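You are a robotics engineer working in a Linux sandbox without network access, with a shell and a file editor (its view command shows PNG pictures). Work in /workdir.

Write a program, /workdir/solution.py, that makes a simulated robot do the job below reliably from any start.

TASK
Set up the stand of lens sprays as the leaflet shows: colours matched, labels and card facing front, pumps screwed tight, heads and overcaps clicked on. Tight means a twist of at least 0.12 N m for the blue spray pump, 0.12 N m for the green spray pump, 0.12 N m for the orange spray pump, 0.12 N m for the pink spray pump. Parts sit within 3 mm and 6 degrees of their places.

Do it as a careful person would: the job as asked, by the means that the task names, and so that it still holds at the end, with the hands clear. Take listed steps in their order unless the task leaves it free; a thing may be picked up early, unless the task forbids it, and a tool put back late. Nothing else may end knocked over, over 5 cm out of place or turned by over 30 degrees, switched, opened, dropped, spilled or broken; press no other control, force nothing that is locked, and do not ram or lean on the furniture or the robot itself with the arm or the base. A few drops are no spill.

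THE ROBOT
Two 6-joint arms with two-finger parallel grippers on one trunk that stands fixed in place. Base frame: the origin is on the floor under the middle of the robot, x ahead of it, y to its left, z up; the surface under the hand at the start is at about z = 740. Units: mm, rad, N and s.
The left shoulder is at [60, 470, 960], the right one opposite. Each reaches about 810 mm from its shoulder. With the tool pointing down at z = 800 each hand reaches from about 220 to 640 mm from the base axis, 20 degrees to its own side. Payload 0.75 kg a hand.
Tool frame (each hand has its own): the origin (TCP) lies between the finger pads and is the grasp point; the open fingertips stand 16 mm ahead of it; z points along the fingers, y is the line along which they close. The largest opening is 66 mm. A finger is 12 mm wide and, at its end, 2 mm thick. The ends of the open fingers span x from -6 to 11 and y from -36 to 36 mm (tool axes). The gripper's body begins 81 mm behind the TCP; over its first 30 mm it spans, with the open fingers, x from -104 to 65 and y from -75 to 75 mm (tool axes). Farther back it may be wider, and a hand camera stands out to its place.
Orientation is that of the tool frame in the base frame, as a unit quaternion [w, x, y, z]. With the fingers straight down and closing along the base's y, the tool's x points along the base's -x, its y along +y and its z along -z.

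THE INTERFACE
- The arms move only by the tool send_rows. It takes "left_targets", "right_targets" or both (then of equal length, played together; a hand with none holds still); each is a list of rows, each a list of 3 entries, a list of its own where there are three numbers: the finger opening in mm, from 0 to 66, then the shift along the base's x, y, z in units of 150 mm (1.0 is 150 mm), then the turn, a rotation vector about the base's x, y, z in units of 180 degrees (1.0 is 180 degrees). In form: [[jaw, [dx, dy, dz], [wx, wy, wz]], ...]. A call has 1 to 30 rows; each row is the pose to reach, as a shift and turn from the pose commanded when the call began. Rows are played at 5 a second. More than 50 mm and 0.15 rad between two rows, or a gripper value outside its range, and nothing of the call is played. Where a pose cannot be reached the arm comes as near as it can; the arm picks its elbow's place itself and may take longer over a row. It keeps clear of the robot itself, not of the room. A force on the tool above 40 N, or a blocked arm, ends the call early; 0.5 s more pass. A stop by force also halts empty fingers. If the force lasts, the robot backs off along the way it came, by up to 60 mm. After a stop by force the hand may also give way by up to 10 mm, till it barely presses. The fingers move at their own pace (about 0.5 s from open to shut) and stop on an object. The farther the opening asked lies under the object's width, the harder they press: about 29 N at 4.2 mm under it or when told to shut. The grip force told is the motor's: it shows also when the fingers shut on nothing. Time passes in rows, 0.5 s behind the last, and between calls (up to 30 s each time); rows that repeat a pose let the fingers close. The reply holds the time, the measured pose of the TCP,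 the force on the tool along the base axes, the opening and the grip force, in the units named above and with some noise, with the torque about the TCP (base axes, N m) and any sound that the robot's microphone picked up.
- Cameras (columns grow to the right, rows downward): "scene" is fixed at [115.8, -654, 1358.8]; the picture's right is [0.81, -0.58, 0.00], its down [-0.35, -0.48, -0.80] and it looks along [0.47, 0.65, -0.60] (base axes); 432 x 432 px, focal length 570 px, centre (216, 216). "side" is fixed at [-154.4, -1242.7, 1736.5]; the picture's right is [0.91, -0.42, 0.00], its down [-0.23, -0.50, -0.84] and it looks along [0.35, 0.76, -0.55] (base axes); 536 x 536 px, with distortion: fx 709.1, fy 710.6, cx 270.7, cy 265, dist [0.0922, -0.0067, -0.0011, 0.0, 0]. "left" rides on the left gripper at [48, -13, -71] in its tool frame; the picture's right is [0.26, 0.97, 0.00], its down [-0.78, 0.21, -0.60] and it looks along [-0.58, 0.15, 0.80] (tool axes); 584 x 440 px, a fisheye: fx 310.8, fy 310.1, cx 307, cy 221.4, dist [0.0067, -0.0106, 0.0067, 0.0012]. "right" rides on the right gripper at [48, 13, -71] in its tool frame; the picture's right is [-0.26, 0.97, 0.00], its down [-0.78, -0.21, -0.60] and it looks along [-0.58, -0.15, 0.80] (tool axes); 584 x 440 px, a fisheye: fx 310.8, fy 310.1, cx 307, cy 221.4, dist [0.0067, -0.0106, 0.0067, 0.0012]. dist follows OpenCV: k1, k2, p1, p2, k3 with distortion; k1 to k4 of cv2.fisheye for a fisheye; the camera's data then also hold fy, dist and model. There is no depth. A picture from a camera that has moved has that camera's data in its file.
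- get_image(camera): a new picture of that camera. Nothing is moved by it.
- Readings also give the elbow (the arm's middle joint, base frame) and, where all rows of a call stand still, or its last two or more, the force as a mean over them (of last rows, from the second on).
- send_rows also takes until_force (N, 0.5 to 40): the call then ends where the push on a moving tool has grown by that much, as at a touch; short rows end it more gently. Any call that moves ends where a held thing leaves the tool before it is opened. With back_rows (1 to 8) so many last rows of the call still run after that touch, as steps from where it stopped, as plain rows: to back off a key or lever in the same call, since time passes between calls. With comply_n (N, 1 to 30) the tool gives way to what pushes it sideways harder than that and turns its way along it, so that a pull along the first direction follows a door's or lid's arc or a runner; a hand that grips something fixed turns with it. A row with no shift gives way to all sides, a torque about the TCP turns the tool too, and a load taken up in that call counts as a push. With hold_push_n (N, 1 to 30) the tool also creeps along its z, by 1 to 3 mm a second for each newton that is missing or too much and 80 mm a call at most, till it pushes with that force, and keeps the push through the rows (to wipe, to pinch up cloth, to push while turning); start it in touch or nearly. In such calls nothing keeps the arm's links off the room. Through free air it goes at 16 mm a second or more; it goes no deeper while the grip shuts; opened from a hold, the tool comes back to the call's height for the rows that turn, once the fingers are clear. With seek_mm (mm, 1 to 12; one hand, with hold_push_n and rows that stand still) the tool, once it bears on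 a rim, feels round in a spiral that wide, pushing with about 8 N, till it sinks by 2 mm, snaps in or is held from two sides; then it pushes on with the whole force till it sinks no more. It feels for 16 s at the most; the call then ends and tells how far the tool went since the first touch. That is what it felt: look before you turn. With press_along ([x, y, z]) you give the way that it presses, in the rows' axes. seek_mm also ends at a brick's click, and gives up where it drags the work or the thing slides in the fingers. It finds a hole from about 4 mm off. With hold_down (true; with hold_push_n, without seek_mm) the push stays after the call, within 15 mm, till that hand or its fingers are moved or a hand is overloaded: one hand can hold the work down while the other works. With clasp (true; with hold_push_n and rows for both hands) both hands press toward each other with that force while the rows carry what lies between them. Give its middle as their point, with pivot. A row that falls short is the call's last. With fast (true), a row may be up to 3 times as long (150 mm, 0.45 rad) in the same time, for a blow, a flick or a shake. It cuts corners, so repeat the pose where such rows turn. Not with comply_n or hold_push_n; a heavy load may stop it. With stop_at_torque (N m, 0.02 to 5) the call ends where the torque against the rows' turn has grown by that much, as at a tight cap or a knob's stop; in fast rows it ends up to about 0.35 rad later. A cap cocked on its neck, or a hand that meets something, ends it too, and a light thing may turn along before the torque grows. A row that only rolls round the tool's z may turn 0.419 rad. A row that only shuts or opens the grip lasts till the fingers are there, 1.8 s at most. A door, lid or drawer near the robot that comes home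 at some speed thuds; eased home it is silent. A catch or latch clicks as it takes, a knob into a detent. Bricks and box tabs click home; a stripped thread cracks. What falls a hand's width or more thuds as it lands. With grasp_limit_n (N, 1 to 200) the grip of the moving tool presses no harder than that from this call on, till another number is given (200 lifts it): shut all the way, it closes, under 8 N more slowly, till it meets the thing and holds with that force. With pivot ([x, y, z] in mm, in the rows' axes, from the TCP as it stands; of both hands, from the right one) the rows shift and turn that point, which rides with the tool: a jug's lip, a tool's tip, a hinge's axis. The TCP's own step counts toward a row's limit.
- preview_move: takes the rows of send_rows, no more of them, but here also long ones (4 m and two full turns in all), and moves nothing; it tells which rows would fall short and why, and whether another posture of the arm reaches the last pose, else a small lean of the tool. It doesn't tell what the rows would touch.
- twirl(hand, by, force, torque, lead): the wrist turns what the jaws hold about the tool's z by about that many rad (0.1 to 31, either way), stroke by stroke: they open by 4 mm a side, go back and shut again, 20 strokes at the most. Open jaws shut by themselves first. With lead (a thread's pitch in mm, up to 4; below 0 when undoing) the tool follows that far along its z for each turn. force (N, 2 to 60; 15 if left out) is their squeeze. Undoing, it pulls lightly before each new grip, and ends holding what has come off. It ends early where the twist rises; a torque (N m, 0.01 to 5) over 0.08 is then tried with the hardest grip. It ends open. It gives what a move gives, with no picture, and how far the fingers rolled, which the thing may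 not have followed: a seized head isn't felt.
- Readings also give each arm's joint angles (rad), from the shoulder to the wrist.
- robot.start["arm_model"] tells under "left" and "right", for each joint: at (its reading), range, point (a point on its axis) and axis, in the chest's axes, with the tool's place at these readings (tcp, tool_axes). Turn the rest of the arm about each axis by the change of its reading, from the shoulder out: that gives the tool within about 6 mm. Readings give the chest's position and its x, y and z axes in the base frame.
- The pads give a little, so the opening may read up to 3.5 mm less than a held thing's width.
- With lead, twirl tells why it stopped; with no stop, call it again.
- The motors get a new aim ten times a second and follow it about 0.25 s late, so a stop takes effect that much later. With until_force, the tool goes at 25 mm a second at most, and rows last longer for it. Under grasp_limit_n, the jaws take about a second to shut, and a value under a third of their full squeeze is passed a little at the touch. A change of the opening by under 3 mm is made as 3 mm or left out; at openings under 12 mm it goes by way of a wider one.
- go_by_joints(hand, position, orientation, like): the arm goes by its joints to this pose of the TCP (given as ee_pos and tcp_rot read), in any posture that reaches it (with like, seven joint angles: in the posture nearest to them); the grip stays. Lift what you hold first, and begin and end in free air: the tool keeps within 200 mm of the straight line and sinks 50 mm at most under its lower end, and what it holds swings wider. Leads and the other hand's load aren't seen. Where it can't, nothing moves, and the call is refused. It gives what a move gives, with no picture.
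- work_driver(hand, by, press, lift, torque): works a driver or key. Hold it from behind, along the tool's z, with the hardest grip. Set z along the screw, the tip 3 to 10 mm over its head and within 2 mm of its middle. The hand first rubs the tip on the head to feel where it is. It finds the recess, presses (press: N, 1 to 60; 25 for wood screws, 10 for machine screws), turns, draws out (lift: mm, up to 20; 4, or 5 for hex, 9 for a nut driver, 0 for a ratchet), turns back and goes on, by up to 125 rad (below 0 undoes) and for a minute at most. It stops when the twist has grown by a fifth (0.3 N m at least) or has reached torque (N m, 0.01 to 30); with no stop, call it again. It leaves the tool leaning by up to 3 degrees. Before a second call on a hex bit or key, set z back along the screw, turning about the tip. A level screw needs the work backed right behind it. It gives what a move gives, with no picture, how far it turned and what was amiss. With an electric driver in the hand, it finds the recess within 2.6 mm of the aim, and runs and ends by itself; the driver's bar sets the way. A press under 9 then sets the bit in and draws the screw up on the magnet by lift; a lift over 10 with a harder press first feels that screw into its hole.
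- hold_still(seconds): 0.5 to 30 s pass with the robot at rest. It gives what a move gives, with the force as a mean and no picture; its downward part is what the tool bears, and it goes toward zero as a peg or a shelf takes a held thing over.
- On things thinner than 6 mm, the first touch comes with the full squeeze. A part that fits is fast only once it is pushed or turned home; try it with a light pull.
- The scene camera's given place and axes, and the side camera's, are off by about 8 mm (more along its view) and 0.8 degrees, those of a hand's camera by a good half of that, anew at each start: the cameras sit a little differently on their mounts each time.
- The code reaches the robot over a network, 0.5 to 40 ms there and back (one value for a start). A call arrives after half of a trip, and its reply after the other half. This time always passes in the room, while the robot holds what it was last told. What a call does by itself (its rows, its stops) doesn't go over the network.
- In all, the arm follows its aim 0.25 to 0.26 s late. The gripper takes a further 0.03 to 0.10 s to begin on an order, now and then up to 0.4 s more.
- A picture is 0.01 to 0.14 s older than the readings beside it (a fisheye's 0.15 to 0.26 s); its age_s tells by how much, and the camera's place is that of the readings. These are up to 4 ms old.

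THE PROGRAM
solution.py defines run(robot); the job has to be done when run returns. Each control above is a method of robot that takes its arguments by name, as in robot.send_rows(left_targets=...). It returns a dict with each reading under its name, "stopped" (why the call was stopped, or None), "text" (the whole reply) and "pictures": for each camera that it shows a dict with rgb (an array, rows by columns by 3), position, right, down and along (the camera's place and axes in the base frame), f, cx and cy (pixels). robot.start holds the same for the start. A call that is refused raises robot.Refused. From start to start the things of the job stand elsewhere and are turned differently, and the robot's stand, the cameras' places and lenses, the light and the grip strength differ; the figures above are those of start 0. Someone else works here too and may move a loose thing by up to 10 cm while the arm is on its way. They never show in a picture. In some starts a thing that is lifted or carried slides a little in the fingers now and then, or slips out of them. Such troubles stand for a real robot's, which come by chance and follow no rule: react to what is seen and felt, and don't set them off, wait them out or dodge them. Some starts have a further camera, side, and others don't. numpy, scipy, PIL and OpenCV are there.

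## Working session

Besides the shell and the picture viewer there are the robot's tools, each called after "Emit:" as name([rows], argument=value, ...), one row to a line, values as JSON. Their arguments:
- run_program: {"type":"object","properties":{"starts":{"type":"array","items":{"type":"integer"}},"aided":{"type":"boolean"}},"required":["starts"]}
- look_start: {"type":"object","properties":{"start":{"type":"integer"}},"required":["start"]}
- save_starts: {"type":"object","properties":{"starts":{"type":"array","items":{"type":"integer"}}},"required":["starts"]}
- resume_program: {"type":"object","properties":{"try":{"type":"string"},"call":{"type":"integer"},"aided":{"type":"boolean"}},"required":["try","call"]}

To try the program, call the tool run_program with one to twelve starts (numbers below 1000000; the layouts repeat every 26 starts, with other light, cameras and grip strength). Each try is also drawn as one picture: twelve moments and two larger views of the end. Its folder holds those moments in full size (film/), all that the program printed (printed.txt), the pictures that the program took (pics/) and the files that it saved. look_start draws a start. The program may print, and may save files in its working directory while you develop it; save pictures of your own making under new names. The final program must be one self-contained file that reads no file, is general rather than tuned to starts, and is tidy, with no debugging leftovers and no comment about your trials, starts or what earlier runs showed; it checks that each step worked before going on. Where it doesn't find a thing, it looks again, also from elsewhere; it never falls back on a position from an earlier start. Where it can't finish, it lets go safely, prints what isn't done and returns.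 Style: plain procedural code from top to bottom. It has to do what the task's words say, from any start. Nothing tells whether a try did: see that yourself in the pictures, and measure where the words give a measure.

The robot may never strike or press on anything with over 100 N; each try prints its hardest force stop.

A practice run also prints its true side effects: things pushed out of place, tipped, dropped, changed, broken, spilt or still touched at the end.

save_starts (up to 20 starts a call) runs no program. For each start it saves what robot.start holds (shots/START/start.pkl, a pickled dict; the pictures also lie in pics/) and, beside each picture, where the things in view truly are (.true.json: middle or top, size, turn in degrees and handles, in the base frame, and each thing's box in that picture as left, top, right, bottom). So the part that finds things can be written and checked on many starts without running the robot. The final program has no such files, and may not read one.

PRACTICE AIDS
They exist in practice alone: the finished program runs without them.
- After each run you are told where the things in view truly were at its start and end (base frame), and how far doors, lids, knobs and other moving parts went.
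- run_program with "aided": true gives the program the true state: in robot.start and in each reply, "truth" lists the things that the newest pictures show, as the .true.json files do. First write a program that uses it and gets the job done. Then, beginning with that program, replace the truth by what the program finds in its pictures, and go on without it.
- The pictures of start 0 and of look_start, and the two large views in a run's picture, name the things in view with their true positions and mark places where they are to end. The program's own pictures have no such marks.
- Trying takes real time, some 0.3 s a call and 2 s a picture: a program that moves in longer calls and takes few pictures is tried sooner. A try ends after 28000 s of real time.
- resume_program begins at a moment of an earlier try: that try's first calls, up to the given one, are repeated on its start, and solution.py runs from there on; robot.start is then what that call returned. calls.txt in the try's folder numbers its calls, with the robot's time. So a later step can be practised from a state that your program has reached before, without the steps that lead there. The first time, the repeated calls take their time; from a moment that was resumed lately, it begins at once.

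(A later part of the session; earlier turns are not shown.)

```bash
cd /workdir && cat src/g_grasp.py src/h_find.py
```

```text
# ---------------------------------------------------------------- choosing grasps
# A grasp is the tool's pose in the frame of the thing. Where no single grasp serves at both
# ends of a move, the thing is set down on the way and taken anew.

# height on the thing, depth between the fingers, width, step between headings, cost
HOLDS = {"bottle": [(50, 4, 33.5, 90, 0), (48, 18, 33.5, 90, 3), (14, 18, 33.5, 90, 5), (70.5, 10.5, 16.5, 15, 5)],
         "pump": [(9.5, 10, 25, 15, 0)],
         "head": [(10, 10.5, 13.8, 15, 0)],
         "cap": [(14, 9, 22, 15, 0)]}
LIFT = {"bottle": 38, "pump": 72, "head": 22, "cap": 26, "card": 35}


def grasps_for(kind):
    """Grasps with their widths and costs."""
    found = []
    if kind == "card":
        spots = [(y, 158, np.arange(30, 151, 10)) for y in (0, -60, 60)] + [
            (102, 158, np.arange(0, 61, 10)), (-102, 158, np.arange(120, 181, 10))]
        for y, z, pitches in spots:
            for pitch in pitches * DEG:
                for rot in aimed(-90 * DEG, pitch, np.array([0, np.pi])):
                    found.append((pose((0, y, z) - rot @ (PAD + (0, 0, 2)), rot), 3, abs(y) / 15))
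    for height, depth, width, step, cost in HOLDS.get(kind, ()):
        for heading in np.arange(0, 360, step) * DEG:
            for rot in aimed(heading, np.arange(-175, 181, 5 if step == 90 or heading % (np.pi / 2) < 0.01 else 10) * DEG):
                if width > 30 or kind != "bottle" or rot[2, 2] < 0:
                    blind = kind == "head" and rot[0, 0] > -0.55
                    found.append((pose(height * UP - rot @ (PAD + (0, 0, depth)), rot), width, cost + 4 * blind))
    return [np.array(column) for column in zip(*found)]


def backed_off(tools, share=1.0):
    """Where the open hand waits before it closes in on a grasp."""
    return moved(tools, share * (14 * UP - 30 * tools[..., :3, 2]))


def posture_cost(hand, tools, kind):
    """How awkward tool poses are for taking or setting down; infinite where they can't be had."""
    steep, flipped = np.arcsin(np.clip(-tools[..., 2, 2], -1, 1)) / DEG, tools[..., 2, 0] > 0.3
    fair = (np.abs(tools[..., 2, 1]) < 0.12) & (steep > (-5 if kind == "card" else 28))
    room = np.min([joint_room(hand, t) for t in (tools[fair], moved(tools[fair], LIFT[kind] * UP), backed_off(tools[fair]))], 0)
    cost = np.full(fair.shape, np.inf)
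    straight = np.maximum(1 - (solve_joints(hand, tools[fair])[:, 2] - JOINT_LOW[2]) / 0.7, 0)
    cost[fair] = np.where(room > 0, 3 * np.maximum(1 - room / 0.3, 0) ** 2 + 4 * straight ** 2, np.inf)
    return cost + ((steep - 58) / (40 if kind == "card" else 18)) ** 2 + 3 * flipped


def crowding_cost(hand, tools, widths, thing, at_rest):
    """The cost of coming near to other things on the way in and out of grasps."""
    cost = np.zeros(len(tools))
    for width in np.unique(widths):
        own = tools[widths == width]
        ways = np.concatenate([own, backed_off(own, 0.4), backed_off(own)])
        gap = clearance(hand, ways, min(width + (26 if at_rest is None else 12), 66), () if at_rest else (thing,), False,
                        not (at_rest and thing.get("hand")))
        gap = np.minimum(gap.reshape(3, -1).min(0), clearance(hand, moved(own, LIFT[thing["kind"]] * UP), width, (thing,), False, True))
        gap -= 4 * (thing["kind"] == "card")
        cost[widths == width] = np.where(gap > -2, 2 * np.maximum(1 - gap / 4, 0) + 30 * np.maximum(0.5 - gap, 0), np.inf)
    return cost


def resting(kind, place, rot):
    """The pose of a thing that rests, turned so, with its middle over a place."""
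    parts = SHAPES[kind]
    low = min((part["corners"] @ rot.T)[:, 2].min() for part in parts)
    return pose(np.asarray(place) - (rot @ parts[0]["middle"]) * (1, 1, 0) - low * UP, rot)


def free_spots(thing, count=6):
    """Places on the mat with room around them."""
    grid = np.array([(x, y, 0) for x in np.arange(-160, 70, 15) for y in np.arange(-250, 251, 15)], float)
    spots = apply(STATE["things"]["mat", None]["pose"], grid)
    room = gaps(spots + 12 * UP, 0, (thing, STATE["things"]["mat", None]), 90.0)
    merit, chosen = room - 0.12 * np.abs(spots[:, 1]) - 0.1 * np.abs(spots[:, 0] - 400), []
    merit[room < (45 if thing["kind"] == "bottle" else 28)] = -np.inf
    while len(chosen) < count and merit.max() > -np.inf:
        chosen.append(spots[merit.argmax()])
        merit[norm(spots - chosen[-1]) < 75] = -np.inf
    return chosen


def is_upright(thing):
    return place_of(thing)[2, 2] > 0.9


def turned(frame, step):
    """A pose turned about its own z in all steps of so many degrees."""
    return list(frame @ pose(rot=turn(2, np.arange(0, 360, step) * DEG)))


def way_stations(thing):
    """Poses in which a thing may be set down on the mat on its way."""
    kind, stations = thing["kind"], []
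    rots = [] if kind in ("pump", "card") else [np.eye(3)]
    if not is_upright(thing) and kind != "card":
        rots += list(turn(1, np.pi / 2) @ turn(2, np.arange(4) * np.pi / 2))
    for spot in free_spots(thing) if rots else ():
        stations += [resting(kind, spot, turn(2, yaw) @ rot) for rot in rots for yaw in np.arange(0, 360, 30) * DEG]
    return stations


def plan_move(thing, goals, stations=(), hands=HANDS):
    """The first leg of the best way to a goal: hand, grasp, width, both end poses, and whether it ends there."""
    kind, frame = thing["kind"], place_of(thing)
    middle = apply(frame, SHAPES[kind][0]["middle"])
    askew = np.array({"bottle": [0, -7, 7, -14, 14, -21, 21], "card": [0, 4, 8, 11, 14, 17, 20]}.get(kind, [0]))
    askew = askew[:1] if thing.get("hand") else askew
    starts = [pose(middle) @ pose(rot=turn(2, angle * DEG)) @ pose(-middle) @ frame for angle in askew]
    grasps, widths, extra = grasps_for(kind)
    poses = np.array(starts + list(goals) + list(stations))
    tools = poses[:, None] @ grasps
    if kind == "card":
        tools[:len(starts), :, :3, 3] = tools[0, :, :3, 3]
    cost = np.hstack([posture_cost(hand, tools, kind) + extra / 2 + (0 if hand in hands and not load_of(hand) else np.inf) for hand in HANDS])
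    first, last = len(starts), len(starts) + len(goals)
    cost[:first] += (np.abs(askew) / 1.6)[:, None]
    checked = np.zeros(len(poses), bool)
    while True:
        onward = np.where((np.arange(len(poses)) >= first) & (np.arange(len(poses)) < last), 0, np.inf)
        for _ in range(4):
            by_grasp = (cost + onward[:, None]).min(0)
            onward[last:] = (cost[last:] + by_grasp).min(1) + 7
        if not np.isfinite((cost[:first] + by_grasp).min()):
            return None
        rows, columns = [(cost[:first] + by_grasp).min(1).argmin()], []
        while not first <= rows[-1] < last:
            columns.append((cost[rows[-1]] + by_grasp).argmin())
            rows.append((cost[:, columns[-1]] + onward).argmin())
        if checked[rows].all():
            break
        for row in np.array(rows)[~checked[rows]]:
            checked[row] = True
            for hand, part in zip(HANDS, np.split(cost[row], 2)):
                fair = np.isfinite(part)
                part[fair] += crowding_cost(hand, tools[row, fair], widths[fair], thing, None if 0 < row < first else row == 0)
    number, k = divmod(columns[0], len(grasps))
    STATE["dbg"] = [(HANDS[c // len(grasps)], widths[c % len(grasps)], [(np.round(np.array([np.arctan2(t[1, 2], t[0, 2]), np.arcsin(-t[2, 2])]) / DEG).tolist(), "F" * int(t[2, 0] > .3), round(float(cost[r, c]), 1)) for r in rows[i:i + 2] for t in [tools[r, c % len(grasps)]]]) for i, c in enumerate(columns)], askew[rows[0]]
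    return {"hand": HANDS[number], "grasp": grasps[k], "width": widths[k], "take": inverse(frame) @ tools[rows[0], k],
            "goal": poses[rows[1]], "last": rows[1] < last, "askew": rows[0] > 0}


# ---------------------------------------------------------------- finding things
# Colour votes from all pictures give likely places; there each way of resting is tried against
# the colours and then the edges. Label, nozzle and opening tell which way round a thing is.

MAT_TOP = 749.0
SURVEY = [(300, 330, 950, 0, 100, 0), (420, 340, 940, -35, 80, 25), (490, 210, 970, -35, 55, -25),
          (470, 60, 960, -15, 60, 35), (400, -30, 960, -45, 70, 0), (370, 30, 930, -30, 95, -25),
          (290, 130, 1010, 5, 75, 20), (270, 0, 930, -15, 105, 40), (400, 170, 930, -5, 85, -50),
          (330, 230, 910, -30, 60, 0), (430, 270, 1010, 0, 95, 0)]


def lattice(*axes):
    return np.stack(np.meshgrid(*axes, indexing="ij"), -1).reshape(-1, len(axes)).astype(float)


def ring(radius, count=12):
    return radius * turn(2, np.arange(count) * 2 * np.pi / count)[:, :, 0]


def hollow(radius):
    return np.vstack([ring(radius * share) for share in (0.3, 0.55, 0.75)]), ring(radius * 0.95), -UP, False


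# points on a mark, points beside it, the way it faces, and whether it is white (or a dark hollow)
MARKS_OF = {"bottle": [(lattice([-16.7], [-9, -3, 3, 9], [27, 33, 49, 56]), lattice([-16.7], [-9, 0, 9], [14, 19]),
                        -np.eye(3)[0], True)],
            "head": [(lattice([-6.8], [-0.8, 0, 0.8], [8.7, 9.5, 10.3]),
                      np.array([(-5.4, -3.9, 9), (-6.4, 4, 9), (-5.4, -3.9, 7), (-6.4, 4, 7), (-6.6, 0, 4.5)]),
                      -np.eye(3)[0], True)],
            "cap": [hollow(11)]}


def name_of(thing):
    return " ".join(filter(None, (thing["colour"], thing["kind"])))


def middle_of(thing):
    return apply(place_of(thing), SHAPES[thing["kind"]][0]["middle"])


def has_heading(thing):
    return thing["kind"] not in ("pump", "cap") or abs(place_of(thing)[2, 2]) < 0.9


def survey():
    """Takes pictures from many postures and calibrates arms and cameras with them."""
    views = []
    for hand in HANDS:
        park(OTHER[hand])
        side, own = -SIDE[hand], []
        for x, y, z, heading, pitch, roll in SURVEY:
            travel(hand, pose((x, side * y - 30 * (side < 0), z), aimed(side * heading * DEG, pitch * DEG, side * roll * DEG)))
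            own.append(look(hand))
        find_mount(hand, own)
        views += own
    for view in views:
        place_view(view, STATE["offset"][view["hand"]], STATE["mount"][view["hand"]])
    calibrate(views)
    return views


def on_furniture(points):
    """The places on table, mat, stand or rack that lie under points."""
    floor = np.full(len(points), -np.inf)
    for kind in FIXED:
        frame = STATE["things"][kind, None]["pose"]
        for part in SHAPES[kind]:
            local = apply(inverse(frame), points) * (1, 1, 0) + part["middle"] * UP
            inside = (local @ part["planes"][:, :3].T + part["planes"][:, 3]).max(1) < 0
            floor[inside] = np.maximum(floor[inside], frame[2, 3] + part["corners"][:, 2].max())
    return np.c_[points[:, :2], floor]


def painted(view, points, paint):
    pixels = project(view, points)
    return likeness(sample(view["rgb"], pixels), paint) * in_picture(view, pixels)


def votes(views, points, paint):
    """The share of the pictures with a clear sight of each point that show a paint there."""
    shown = np.array([in_picture(view, project(view, points)) & in_sight(view, points, paint=paint) for view in views])
    return (shown * [painted(view, points, paint) for view in views]).sum(0) / (shown.sum(0) + 0.15 * len(views) ** 0.7)


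def best_views(thing, views, count=7):
    """The nearest pictures that show most of a thing."""
    points, merits = outer_points(thing), []
    for view in views:
        own = apply(place_of(thing, view), points)
        share = (in_picture(view, project(view, own), 4) & in_sight(view, own, [thing])).mean()
        merits.append(share ** 2 / norm(own.mean(0) - view["eye"][:3, 3]) * (share > 0.3))
    return [views[k] for k in np.argsort(merits)[::-1][:count] if merits[k] > 0]


def colour_match(thing, views, frames=None):
    """For poses of a thing: the share of it that shows in its colour, and that of its surroundings."""
    parts = [part for part in SHAPES[thing["kind"]] if part["paint"] == "own"]
    points = np.vstack([part["corners"][::5] for part in parts])
    middle, half = (points.min(0) + points.max(0)) / 2, np.ptp(points, axis=0) / 2
    shells = [middle + (points - middle) * (1 + grow / half) for grow in (-1.8, 3.5)]
    sums = np.zeros((2, 1 if frames is None else len(frames), 2))
    for view in views:
        own = place_of(thing, view)[None] if frames is None else frames
        for total, shell in zip(sums, shells):
            world = apply(own, shell).reshape(-1, 3)
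            shown = in_picture(view, project(view, world))
            if len(own) == 1:
                shown &= in_sight(view, world, [thing], paint=thing["colour"])
            total += np.stack([painted(view, world, thing["colour"]) * shown, shown], 1).reshape(len(own), -1, 2).sum(1)
    return sums[..., 0] / (sums[..., 1] + 0.15 * len(points))


def mark_shown(thing, views, frame):
    """How strongly the pictures speak for (above 0) or against a thing's mark being where a pose has it."""
    total = 0.0
    for on, beside, facing, white in MARKS_OF[thing["kind"]]:
        for view in views:
            world, sight = apply(frame, np.vstack([on, beside])), view["eye"][:3, 3] - apply(frame, on.mean(0))
            weight = np.clip(unit(sight) @ frame[:3, :3] @ facing - 0.15, 0, 0.45) * min(700 / norm(sight), 4)
            if weight and in_picture(view, project(view, world)).all() and in_sight(view, world, [thing]).all():
                rgb = sample(view["rgb"], project(view, world)) + 12.0
                inner, outer = np.split(np.log(rgb.min(1)) if white else -np.log(rgb.max(1)), [len(on)])
                contrast = inner.mean() - np.median(outer) if white else np.percentile(inner, 80) - np.median(outer)
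                total += weight * np.clip(contrast / (0.2 if white else 0.3) - 1, -1, 1.5)
    return total


def orient(thing, views):
    """Turns a thing the way round that its mark shows; returns the way to look from if that is in doubt."""
    kind, middle = thing["kind"], SHAPES[thing["kind"]][0]["middle"]
    if kind not in MARKS_OF:
        return None
    rots = turn(0, np.array([0, np.pi])) if kind == "cap" else turn(2, np.arange(0, 360, 90 if kind == "bottle" else 10) * DEG)
    frames = thing["pose"] @ pose(middle - rots @ middle, rots)
    shown = np.array([mark_shown(thing, views, frame) for frame in frames])
    facings = frames[:, :3, :3] @ MARKS_OF[kind][0][2]
    best = shown.argmax()
    rivals = np.where(facings @ facings[best] < 0.6, shown, -np.inf)
    thing["pose"] = frames[best]
    STATE["dbg"] = (shown[best], rivals.max())
    if shown[best] - rivals.max() > 1 and shown[best] > (0.5 if kind == "head" else -0.5):
        return None
    unsure = (shown > shown[best] - 1) & (facings[:, 2] > -0.5)
    return facings[np.argmax(np.where(unsure, -np.abs(shown) - 0.2 * facings[:, 0], -np.inf))]


def resting_turns(kind, raised):
    yaws = turn(2, np.arange(0, 360, 15) * DEG)
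    standing, lying = {"bottle": (6, 24), "pump": (1, 0) if raised else (0, 24), "head": (1, 0), "cap": (1, 12)}[kind]
    return np.vstack([yaws[:standing], yaws[:lying] @ turn(1, np.pi / 2)])


def find(sought, views):
    """Looks for a loose thing in pictures; tells whether it is found."""
    kind, colour = sought["kind"], sought["colour"]
    STATE["things"].pop((kind, colour), None)
    if not views:
        return False
    grid = on_furniture(apply(STATE["things"]["mat", None]["pose"], lattice(np.arange(-225, 285, 3.5), np.arange(-330, 325, 3.5), [0])))
    grid = grid[grid[:, 2] < MAT_TOP + (40 if kind == "bottle" else 70)]
    grid = grid[np.argsort(-sum(painted(view, grid + 5 * UP, colour) for view in views))[:2500]]
    score, tried = votes(views, grid + 5 * UP, colour), []
    while len(tried) < 30 and score.max() > 0.35:
        peak = grid[score.argmax()]
        near = (norm(grid - peak) < 45) & (score > 0.6 * score.max()) & (grid[:, 2] == peak[2])
        blob = connected_components(norm(grid[near, None] - grid[near]) < 6)[1]
        spot = grid[near][blob == blob[score[near].argmax()]].mean(0)
        score[norm(grid - peak) < 22] = 0
        raised = spot[2] > MAT_TOP + 40
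        rots = resting_turns(kind, raised)
        frames = np.array([pose(spot, rot) if kind == "pump" and rot[2, 2] > 0.9 else resting(kind, spot, rot) for rot in rots])
        thing = {"kind": kind, "colour": colour, "pose": frames[0]}
        seen = best_views(thing, views, 5)
        shifts = lattice([-2, -1, 0, 1, 2], [-2, -1, 0, 1, 2], [0]) * (5 if kind == "bottle" else 2.5)
        trials = moved(frames[:, None], shifts).reshape(-1, 4, 4)
        inner, outer = colour_match(thing, seen, trials)
        merit = (inner - 0.6 * outer) * (0.8 if raised != (kind == "pump") else 1)
        for upright in (True, False):
            own = np.where((trials[:, 2, 2] > 0.9) == upright, merit, -1)
            tried.append((own.max(), trials[own.argmax()], seen))
    found = []
    for merit, frame, seen in sorted(tried, key=lambda trial: -trial[0])[:4]:
        if merit > 0.2:
            thing = {"kind": kind, "colour": colour, "pose": frame}
            edges = fit(thing, seen, [4, 4, 1.5, 0, 0, 0.2 * has_heading(thing)])
            inner, outer = colour_match(thing, seen)[:, 0]
            found.append((edges + inner - 0.6 * outer, edges, inner, thing, outer, merit))
    STATE["dbg"] = [np.array([f[0], f[1], f[2], f[4], f[5]]) for f in sorted(found, key=lambda f: -f[0])[:2]]
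    _, edges, inner, thing = max(found, key=lambda trial: trial[0], default=(0, 0, 0, None))[:4]
    if edges < 0.2 or inner < 0.55 or edges + inner < 0.9:
        return False
    STATE["things"][kind, colour] = sought
    sought.update(pose=thing["pose"], hand=None, base=None)
    return True


def view_of(points, things=(), earlier=(), toward=None, away=150):
    """A picture of points by the free hand that is better placed for it, or None."""
    for hand in sorted(HANDS, key=lambda hand: norm(shoulder(hand) - points[0])):
        if not load_of(hand):
            if not load_of(OTHER[hand]):
                park(OTHER[hand])
            view = watch(hand, points, things, earlier, toward, away)
            if view:
                return view
    return None


def search(thing, views):
    """Looks over ever more of the table, outward from where a thing was thought to be, till it is found."""
    spots = on_furniture(apply(STATE["things"]["mat", None]["pose"], lattice(np.arange(-200, 270, 30), np.arange(-300, 301, 30), [0])))
    spots = spots[spots[:, 2] < MAT_TOP + 70] + 10 * UP
    spots = spots[gaps(spots, 0) > 0]
    spots = spots[np.argsort(norm(spots - middle_of(thing)))]
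    for _ in range(25):
        for view in views:
            spots = spots[~(in_picture(view, project(view, spots), 20) & in_sight(view, spots) & (norm(spots - view["eye"][:3, 3]) < 400))]
        if not len(spots):
            break
        view, spots = view_of(spots[:1], toward=UP, away=250), spots[1:]
        if view:
            views.append(view)
            if find(thing, views):
                return
    raise Failed(f"the {name_of(thing)} is not found")


def inspect(thing):
    """Makes sure by fresh pictures where a thing is and which way round."""
    views, toward = [], None
    for _ in range(5):
        view = view_of(middle_of(thing)[None], [thing], views, toward, 150 if views else 220)
        views += [view] if view else []
        if (thing.get("base") or thing["kind"] == "card") and fit_resting(thing, views, 3, 3) > 0.2:
            thing["sure"] = True
            return
        if thing["kind"] == "card":
            raise Failed("the card is not where it was")
        if not find(thing, views):
            search(thing, views)
        toward = orient(thing, views)
        note("inspect", name_of(thing), middle_of(thing), thing["pose"][:3, 0], thing["pose"][2, 2], toward, STATE["dbg"])
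        thing["sure"] = toward is None
        if thing["sure"] and len(best_views(thing, views)) > 1:
            break
    fit_resting(thing, best_views(thing, views), 2)


def find_all(views):
    """Finds the kit and its parts; a part that is not found is first sought behind the card."""
    find_kit(views)
    hidden = STATE["things"]["card", None]["pose"] @ pose((70, 0, 0))
    parts = {(kind, colour): {"kind": kind, "colour": colour, "pose": hidden, "sure": False}
             for kind in ("pump", "bottle", "cap", "head") for colour in COLOURS}
    for thing in [thing for thing in parts.values() if find(thing, views)]:
        seen = best_views(thing, views)
        thing["sure"] = orient(thing, views) is None and len(seen) > 2
        fit(thing, seen, [2, 2, 1.5, 0, 0, 0.1 * has_heading(thing)], 4)
    for key, thing in parts.items():
        if key not in STATE["things"]:
            attempt(inspect, thing, 1)
    return parts


def find_kit(views):
    """Finds the stand, and with it the mat and the fixtures; then the card in its holder."""
    xs, ys = np.arange(330, 740, 5), np.arange(-330, 330, 5)
    dark = votes(views, lattice(xs, ys, [MAT_TOP + 30]), "dark").reshape(len(xs), len(ys)).astype(np.float32)
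    trials = []
    for yaw in np.arange(-30, 31, 3) * DEG:
        local = np.abs(lattice(np.arange(-120, 121, 5), np.arange(-165, 166, 5), [0]) @ turn(2, yaw))[:, :2] - (45, 135)
        inside, around = local.max(1) < 0, np.abs(local.max(1) - 18) < 12
        match = cv2.filter2D(dark, -1, (inside / inside.sum() - around / around.sum()).reshape(49, -1))
        i, j = np.unravel_index(match.argmax(), match.shape)
        trials.append((match.max(), xs[i], ys[j], yaw))
    match, x, y, yaw = max(trials)
    stand = {"kind": "stand", "colour": None, "pose": pose((x, y, MAT_TOP), turn(2, yaw))}
    q = fit(stand, best_views(stand, views, 10), [6, 6, 2, 0, 0, 0.04], 12)
    if match < 0.3 or q < 0.15:
        raise Failed("the stand is not found")
    STATE["things"].update({(kind, None): dict(stand, kind=kind) for kind in FIXED})
    card = {"kind": "card", "colour": None, "sure": True, "pose": stand["pose"] @ pose(GROOVE)}
    q2 = fit(card, best_views(card, views, 8), [4, 4, 2, 0, 0.05, 0.02])
    if q2 < 0.2:
        raise Failed("the card is not found")
    STATE["things"]["card", None] = card
    STATE["dbg"] = (match, q, q2)
```

```bash
cd /workdir && cat src/i_ops.py
```

```text
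# ---------------------------------------------------------------- taking and setting down

GRIP = {"bottle": 20, "pump": 20, "head": 200, "cap": 200, "card": 200}
# narrow places on a thing's way down: its height over the seat there, the height on the thing of the
# part that has to enter, the height to go on to, and the height under which it is through
GATES = {"bottle": [(20, 0, -5, 5)], "pump": [(62, -50, 15, 18), (12, 0, -1, 9)],
         "head": [(6.9, 0, -2, 5.6)], "cap": [(22.2, 0, -3, 9)]}


def fit_resting(thing, views, wide=4.0, high=1.5):
    """Measures where a thing rests; what it sits on is measured first."""
    if thing.get("base"):
        fit_resting(thing["base"], views, *((1.0, 0.7) if thing["base"].get("base") else (3.0, 2.0)))
    b = thing["pose"]
    lean, yaw = 0.02 * (thing["kind"] == "card"), (0.04 if thing["kind"] in HOLDS else 0.006) * wide * has_heading(thing)
    quality = fit(thing, views, [wide, wide, high, lean, lean, yaw], max(2 * wide, 3))
    note("rest fit", name_of(thing), quality, thing["pose"][:3, 3] - b[:3, 3], rotvec(thing["pose"][:3, :3] @ b[:3, :3].T)[2] / DEG)
    return quality


def has_slipped_out(thing):
    return opening(thing["hand"]) < thing["width"] - max(1.2, 0.2 * thing["width"])


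def fit_held(thing, views):
    """Measures how a thing sits in the fingers, which it may have slid or rolled in."""
    if has_slipped_out(thing):
        raise Failed(f"the {name_of(thing)} has slipped out")
    swivel = 0.07 * (thing["kind"] in ("head", "bottle") and thing["width"] < 20)
    near, far = ([1.5, 0.4, 1.5, 0.02, 0.05, 0.02], 4), ([4, 0.4, 4, 0.02, 0.2, 0.02], 10)
    if thing["kind"] == "card":
        near, far = ([1.5, 1.5, 1.5, 0.012, 0.015, 0.012], 4), ([8, 3, 8, 0.03, 0.08, 0.03], 22)
    begin, trials = thing["pose"], []
    for search, roll in [(near, 0), (far, 0)] + [(near, roll) for roll in (0.25, -0.25, 0.5, -0.5, 0.8, -0.8) if swivel]:
        thing["pose"] = begin @ pose(rot=turn(2, roll))
        trials.append((fit(thing, views, *search, swivel) * (0.82 if trials else 1), thing["pose"]))
        if trials[-1][0] > 0.56:
            break
    quality, thing["pose"] = max(trials, key=lambda trial: trial[0])
    note("held fit", name_of(thing), np.array([trial[0] for trial in trials]), thing["pose"][:3, 3] - begin[:3, 3], rotvec(thing["pose"][:3, :3] @ begin[:3, :3].T) / DEG)
    return quality


def grip(hand, force):
    play(hand, [], jaw=0, rest=7, grasp_limit_n=force)
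    return opening(hand)


def is_free(hand, tool, jaw=None, margin=8.0):
    return joint_room(hand, tool) > 0 and clearance(hand, tool[None], jaw)[0] > margin


def close_in(hand, thing, grasp, jaw):
    """Brings the open fingers round a thing, and measures its place on the way."""
    begin, views, is_card = place_of(thing), [], thing["kind"] == "card"
    tool = begin @ grasp
    if is_card:
        stops = [moved(backed_off(tool, 2), -aside * begin[:3, 0]) for aside in (80, 40)] + [backed_off(tool, 1.2)]
    else:
        stops = [backed_off(tool, 2.5), backed_off(tool, 1.2)]
    for stop in [stop for stop in stops if is_free(hand, stop, jaw, 3)] or [backed_off(tool)]:
        travel(hand, moved(stop, (place_of(thing) - begin)[:3, 3]), jaw=jaw)
        views.append(look(hand))
        if (fit_held if thing.get("hand") else fit_resting)(thing, views if is_card else views[-1:]) < 0.18:
            raise Failed(f"the {name_of(thing)} is not where it was")
    slide(hand, moved(backed_off(place_of(thing) @ grasp, 0.3), 8 * UP), pace=12, rest=1)
    if not is_card:
        fit_resting(thing, [views[-1], look(hand)], 2)
    slide(hand, moved(place_of(thing) @ grasp, 4 * UP), pace=6)
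    descend(hand, place_of(thing) @ grasp, PAD + (0, 0, 10), within=0.8)


def take(thing, plan):
    """Grips a thing as planned; from the other hand, if that one holds it."""
    hand, kind, giver = plan["hand"], thing["kind"], thing.get("hand")
    if not giver:
        park(OTHER[hand])
    close_in(hand, thing, plan["take"], min(plan["width"] + (26 if plan["askew"] or kind == "card" else 12), 66))
    in_hand = inverse(tool_pose(hand)) @ place_of(thing)
    width = grip(hand, GRIP[kind])
    note("width", width, STATE["reading"][hand + "_gripper_force"])
    if not max(plan["width"] - 4, 1) < width < plan["width"] + (5 if plan["askew"] else 2.5):
        raise Failed(f"the fingers did not close on the {name_of(thing)}")
    thing.update(pose=in_hand, hand=hand, base=None, width=min(width, plan["width"] - 1))
    if giver:
        withdraw(giver, 30)
    else:
        lift(hand, LIFT[kind])
    centre_in_hand(thing, plan)
    if kind != "card":
        fit_held(thing, [look(hand)])


def centre_in_hand(thing, plan):
    """The closing fingers centre a thing between them and square it to their faces."""
    nominal, now = inverse(plan["grasp"]), thing["pose"]
    contact = apply(plan["grasp"], PAD + (0, 0, 8))
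    rot = turn(1, rotvec(now[:3, :3] @ nominal[:3, :3].T)[1]) @ nominal[:3, :3]
    thing["pose"] = pose(apply(now, contact) * (1, 0, 1) + (0, PAD[1], 0) - rot @ contact, rot)


def withdraw(hand, jaw):
    """Opens the fingers and backs off as far as there is room."""
    set_jaw(hand, jaw)
    for tool in [backed_off(tool_pose(hand), share) for share in (1.3, 1, 0.6)] + [moved(tool_pose(hand), 25 * UP)]:
        if joint_room(hand, tool) > -0.05:
            return slide(hand, tool, pace=8, rest=1)


def let_go(thing, base=None):
    hand = thing["hand"]
    if base and not load_of(OTHER[hand]):
        park(OTHER[hand])
    drive(hand, [joints(hand)], pace=4)
    thing.update(pose=place_of(thing), hand=None, base=base)
    withdraw(hand, thing["width"] + (22 if thing["kind"] == "card" else 12))
    return hand


def tool_for(thing, goal, height=0.0):
    return moved(goal @ inverse(thing["pose"]), height * UP)


def best_goal(thing, goals, height=20.0):
    """Of several goals for a held thing, the one that its hand reaches best."""
    hand, tools = thing["hand"], tool_for(thing, np.array(goals))
    room = np.minimum(joint_room(hand, tools), joint_room(hand, moved(tools, height * UP)))
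    gap = np.full(len(tools), -np.inf)
    if (room > -0.08).any():
        gap[room > -0.08] = clearance(hand, tools[room > -0.08], opening(hand) + 10, loaded=False, alone=True)
    if gap.max() < -2:
        raise Failed(f"the {name_of(thing)} cannot be brought to its place as it is held")
    reach = solve_joints(hand, tools)[:, 2]
    return goals[np.argmax(np.minimum(gap, 4) + 8 * np.minimum(room, 0.3) + 3 * np.minimum(reach, 1.2))]


def set_down(thing, goal):
    """Sets a held thing down on the mat."""
    hand = thing["hand"]
    travel(hand, tool_for(thing, goal, 22))
    fit_held(thing, [look(hand)])
    slide(hand, tool_for(thing, goal, 9), pace=6)
    descend(hand, tool_for(thing, goal), thing["pose"][:3, 3], 4, -6, 3, 2)
    let_go(thing)
    thing["pose"] = pose(thing["pose"][:3, 3], goal[:3, :3])
    if fit_resting(thing, [look(hand)], 3, 2) < 0.2:
        thing["sure"] = False


def line_up(thing, base, seat, rot, height):
    """Brings a held thing right over its seat on a base, as the hand's camera sees both."""
    hand = thing["hand"]
    above = tool_for(thing, pose(apply(base["pose"], seat), rot), height + 15)
    back = moved(above, 6 * UP - 28 * unit(above[:3, 2] * (1, 1, 0)))
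    travel(hand, back if is_free(hand, back, margin=3) else moved(above, 10 * UP))
    views = [look(hand)]
    fit_held(thing, views)
    fit_resting(base, views, *((1, 1) if base.get("base") else (3, 2)))
    goal = best_goal(thing, [pose(apply(base["pose"], seat), rot)], height)
    slide(hand, tool_for(thing, goal, height + 15), pace=10, rest=1)
    return goal


def stand_by(thing, base, point, sinking):
    """Brings the free hand's camera to the side of a held thing; tells whether it sees a point from there."""
    hand, watcher = thing["hand"], OTHER[thing["hand"]]
    tool = tool_pose(hand)
    across = tool[:3, 1] * np.sign(tool[:3, 1] @ (shoulder(watcher) - point))
    return not load_of(watcher) and watch(watcher, np.array([point, point + 10 * UP]), [thing, base],
                                          [{"eye": tool @ STATE["lens"][hand]["mount"]}], across + 0.5 * UP, 130, sinking) is not None


def seen_goal(thing, base, seat, rot, tip, watched):
    """A held thing's goal as its hand's camera shows it; a look from the side sets it along that line of sight."""
    view, slack = look(thing["hand"]), (1, 1) if base.get("base") else (2, 2)
    if fit_held(thing, [view]) < 0.12:
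        raise Failed(f"the {name_of(thing)} is not seen in the hand")
    if fit_resting(base, [view], *slack) < 0.2:
        raise Failed(f"the {name_of(base)} is not where it was")
    goal, point = pose(apply(base["pose"], seat), rot), apply(place_of(thing), tip)
    if not watched:
        return goal
    side, poses = look(OTHER[thing["hand"]]), [(other, other["pose"]) for other in STATE["things"].values()]
    quality = fit_resting(base, [side], *slack)
    side["eye"] = moved(side["eye"], goal[:3, 3] - apply(base["pose"], seat))
    for other, frame in poses:
        other["pose"] = frame
    held = thing["pose"]
    quality = min(quality, fit(thing, [side], [1.5, 1.5, 1.5, 0.015, 0.015, 0.015], 5))
    shift, thing["pose"] = apply(place_of(thing), tip) - point, held
    sight, other_sight = (unit(point - picture["eye"][:3, 3]) for picture in (view, side))
    across = sight - (sight @ other_sight) * other_sight
    note("  side", quality, shift, "angle", np.arccos(sight @ other_sight) / DEG, "depth", (shift @ across) / (across @ across + 0.05),
         "rest", shift @ unit(np.cross(sight, other_sight)))
    return moved(goal, -sight * (shift @ across) / (across @ across + 0.05) * (quality > 0.2))


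def pass_gate(thing, base, seat, goal, gate, watched, aside):
    """Centres a held thing just over a gate and lowers it; returns its goal and whether it got through."""
    hand, (entry, tip, lowest, passed), snaps = thing["hand"], gate, STATE["snaps"]
    for _ in range(5):
        descend(hand, tool_for(thing, moved(goal, aside)), apply(thing["pose"], tip * UP), entry, entry + 3.5)
        goal = seen_goal(thing, base, seat, goal[:3, :3], tip * UP, watched)
        miss = miss_at(hand, tool_for(thing, moved(goal, aside)), apply(thing["pose"], tip * UP), entry)
        note("  MISS", name_of(thing), miss[:2], (place_of(thing) - goal)[2, 3], miss[3:] / DEG)
        if norm(miss[3:]) > 3.5 * DEG or norm(miss[:2]) > 5:
            lift(hand, 9)
            slide(hand, tool_for(thing, best_goal(thing, [goal], entry), entry + 12), pace=8)
        elif norm(miss[:2]) < 1 or (place_of(thing) - goal)[2, 3] < entry - 1:
            break
    height = descend(hand, tool_for(thing, moved(goal, aside)), apply(thing["pose"], tip * UP), entry, lowest, min(entry / 3, 4))
    if height > lowest + 1 or thing["kind"] == "head":
        goal = seen_goal(thing, base, seat, goal[:3, :3], tip * UP, watched)
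    miss = (place_of(thing) - goal)[:3, 3]
    note("  DOWN", name_of(thing), miss, STATE["reading"][hand + "_wrist_force"])
    return goal, STATE["snaps"] > snaps or (miss[2] < passed and norm(miss[:2]) < 1.3 + entry / 8)


def insert(thing, base, seat, rot):
    """Lowers a held thing through its gates to a seat on a base; where it bears on a rim, it is lifted and tried anew."""
    hand, gates = thing["hand"], GATES[thing["kind"]]
    goal = line_up(thing, base, seat, rot, gates[0][0])
    watched = stand_by(thing, base, goal[:3, 3] + gates[-1][0] * UP, gates[0][0] + 15)
    note("WATCHED", watched)
    goal = seen_goal(thing, base, seat, goal[:3, :3], gates[0][1] * UP, watched)
    ahead = unit(tool_pose(hand)[:3, 2] * (1, 1, 0))
    for gate in gates:
        for along, across in ((0, 0), (0, 0), (1, 0), (-1, 0), (0, 1), (0, -1), (2, 0), (-2, 0), (0, 2), (0, -2)):
            goal, through = pass_gate(thing, base, seat, goal, gate, watched, along * ahead + across * np.cross(UP, ahead))
            if through:
                break
            lift(hand, max(gate[0] + 8 - (place_of(thing) - goal)[2, 3], 6))
        else:
            raise Failed(f"the {name_of(thing)} does not go into its place")
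    return goal, watched


def press(thing, limit, snaps):
    """Leans on a held thing by steps of a few newtons, up to a force or till a new snap is heard."""
    hand, begin = thing["hand"], place_of(thing)[:3, 3]
    for _ in range(10):
        force = norm(np.array(STATE["reading"][hand + "_wrist_force"]) * (0.5, 0.5, 1))
        if STATE["snaps"] > snaps or force > limit - 1 or norm(place_of(thing)[:3, 3] - begin) > 9:
            break
        push = jacobian(hand, joints(hand), begin)[:3].T @ (-(3.5 if force < 27 else 1.8) * UP) / STIFFNESS
        play(hand, [STATE["aim"][hand] + push], pace=3, rest=2)
        note("   press", place_of(thing)[:3, 3] - begin, STATE["reading"][hand + "_mean force"])


def pick_up(thing, goals, necks=()):
    """Takes a thing in a grasp that suits one of its goals; where none does, it is set down on the way."""
    for _ in range(5):
        if not thing["sure"]:
            inspect(thing)
        stations = way_stations(thing) + [frame for bottle in necks for frame in turned(bottle["pose"] @ pose(62 * UP), 30)]
        if thing["sure"]:
            plan = plan_move(thing, goals, stations)
        else:
            plan = plan_move(thing, [frame for frame in stations if norm(rotvec(frame[:3, :3] @ thing["pose"][:3, :3].T)) > 1])
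        if plan is None:
            raise Failed(f"no way is found to move the {name_of(thing)}")
        note("PLAN", name_of(thing), STATE["dbg"])
        take(thing, plan)
        if plan["last"] and thing["sure"]:
            return
        under = [bottle for bottle in necks if norm((bottle["pose"] - plan["goal"])[:2, 3]) < 1]
        if under:
            drop_in(thing, under[0])
        else:
            set_down(thing, plan["goal"])
    raise Failed(f"the {name_of(thing)} could not be taken the right way round")


def clear_hands(thing):
    """After a mishap: sets down what the hands hold, and frees them."""
    for hand in HANDS:
        load = load_of(hand)
        if load and has_slipped_out(load):
            load.update(pose=place_of(load), hand=None, sure=False)
            load["pose"] = moved(load["pose"], (MAT_TOP + 15 - middle_of(load)[2]) * UP)
            STATE["things"].pop((load["kind"], load["colour"]))
        elif load and load["kind"] != "card":
            slide(hand, moved(tool_pose(hand), LIFT[load["kind"]] * UP), pace=8)
            rot = place_of(load)[:3, :3]
            as_held = [resting(load["kind"], spot, turn(2, yaw * DEG) @ rot) for spot in free_spots(load) for yaw in range(0, 360, 30)]
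            try:
                goal = best_goal(load, way_stations(load) or as_held)
            except Failed:
                goal = best_goal(load, as_held)
            set_down(load, goal)
        if not load_of(hand) and clearance(hand, tool_pose(hand)[None])[0] < 15:
            withdraw(hand, max(opening(hand) + 12, STATE["jaw"][hand]))
    thing["sure"] = False


def attempt(step, thing, tries=4):
    """Does a step on a thing, if need be several times; tells whether it worked."""
    for _ in range(tries):
        try:
            step(thing)
            return True
        except Failed as trouble:
            print(f"{name_of(thing)}: {trouble}")
            note("TROUBLE", step.__name__, BASE[0] + len(TEXTS))
        for _ in range(3):
            try:
                clear_hands(thing)
                break
            except Failed as trouble:
                print(f"while freeing the hands: {trouble}")
    return False
```

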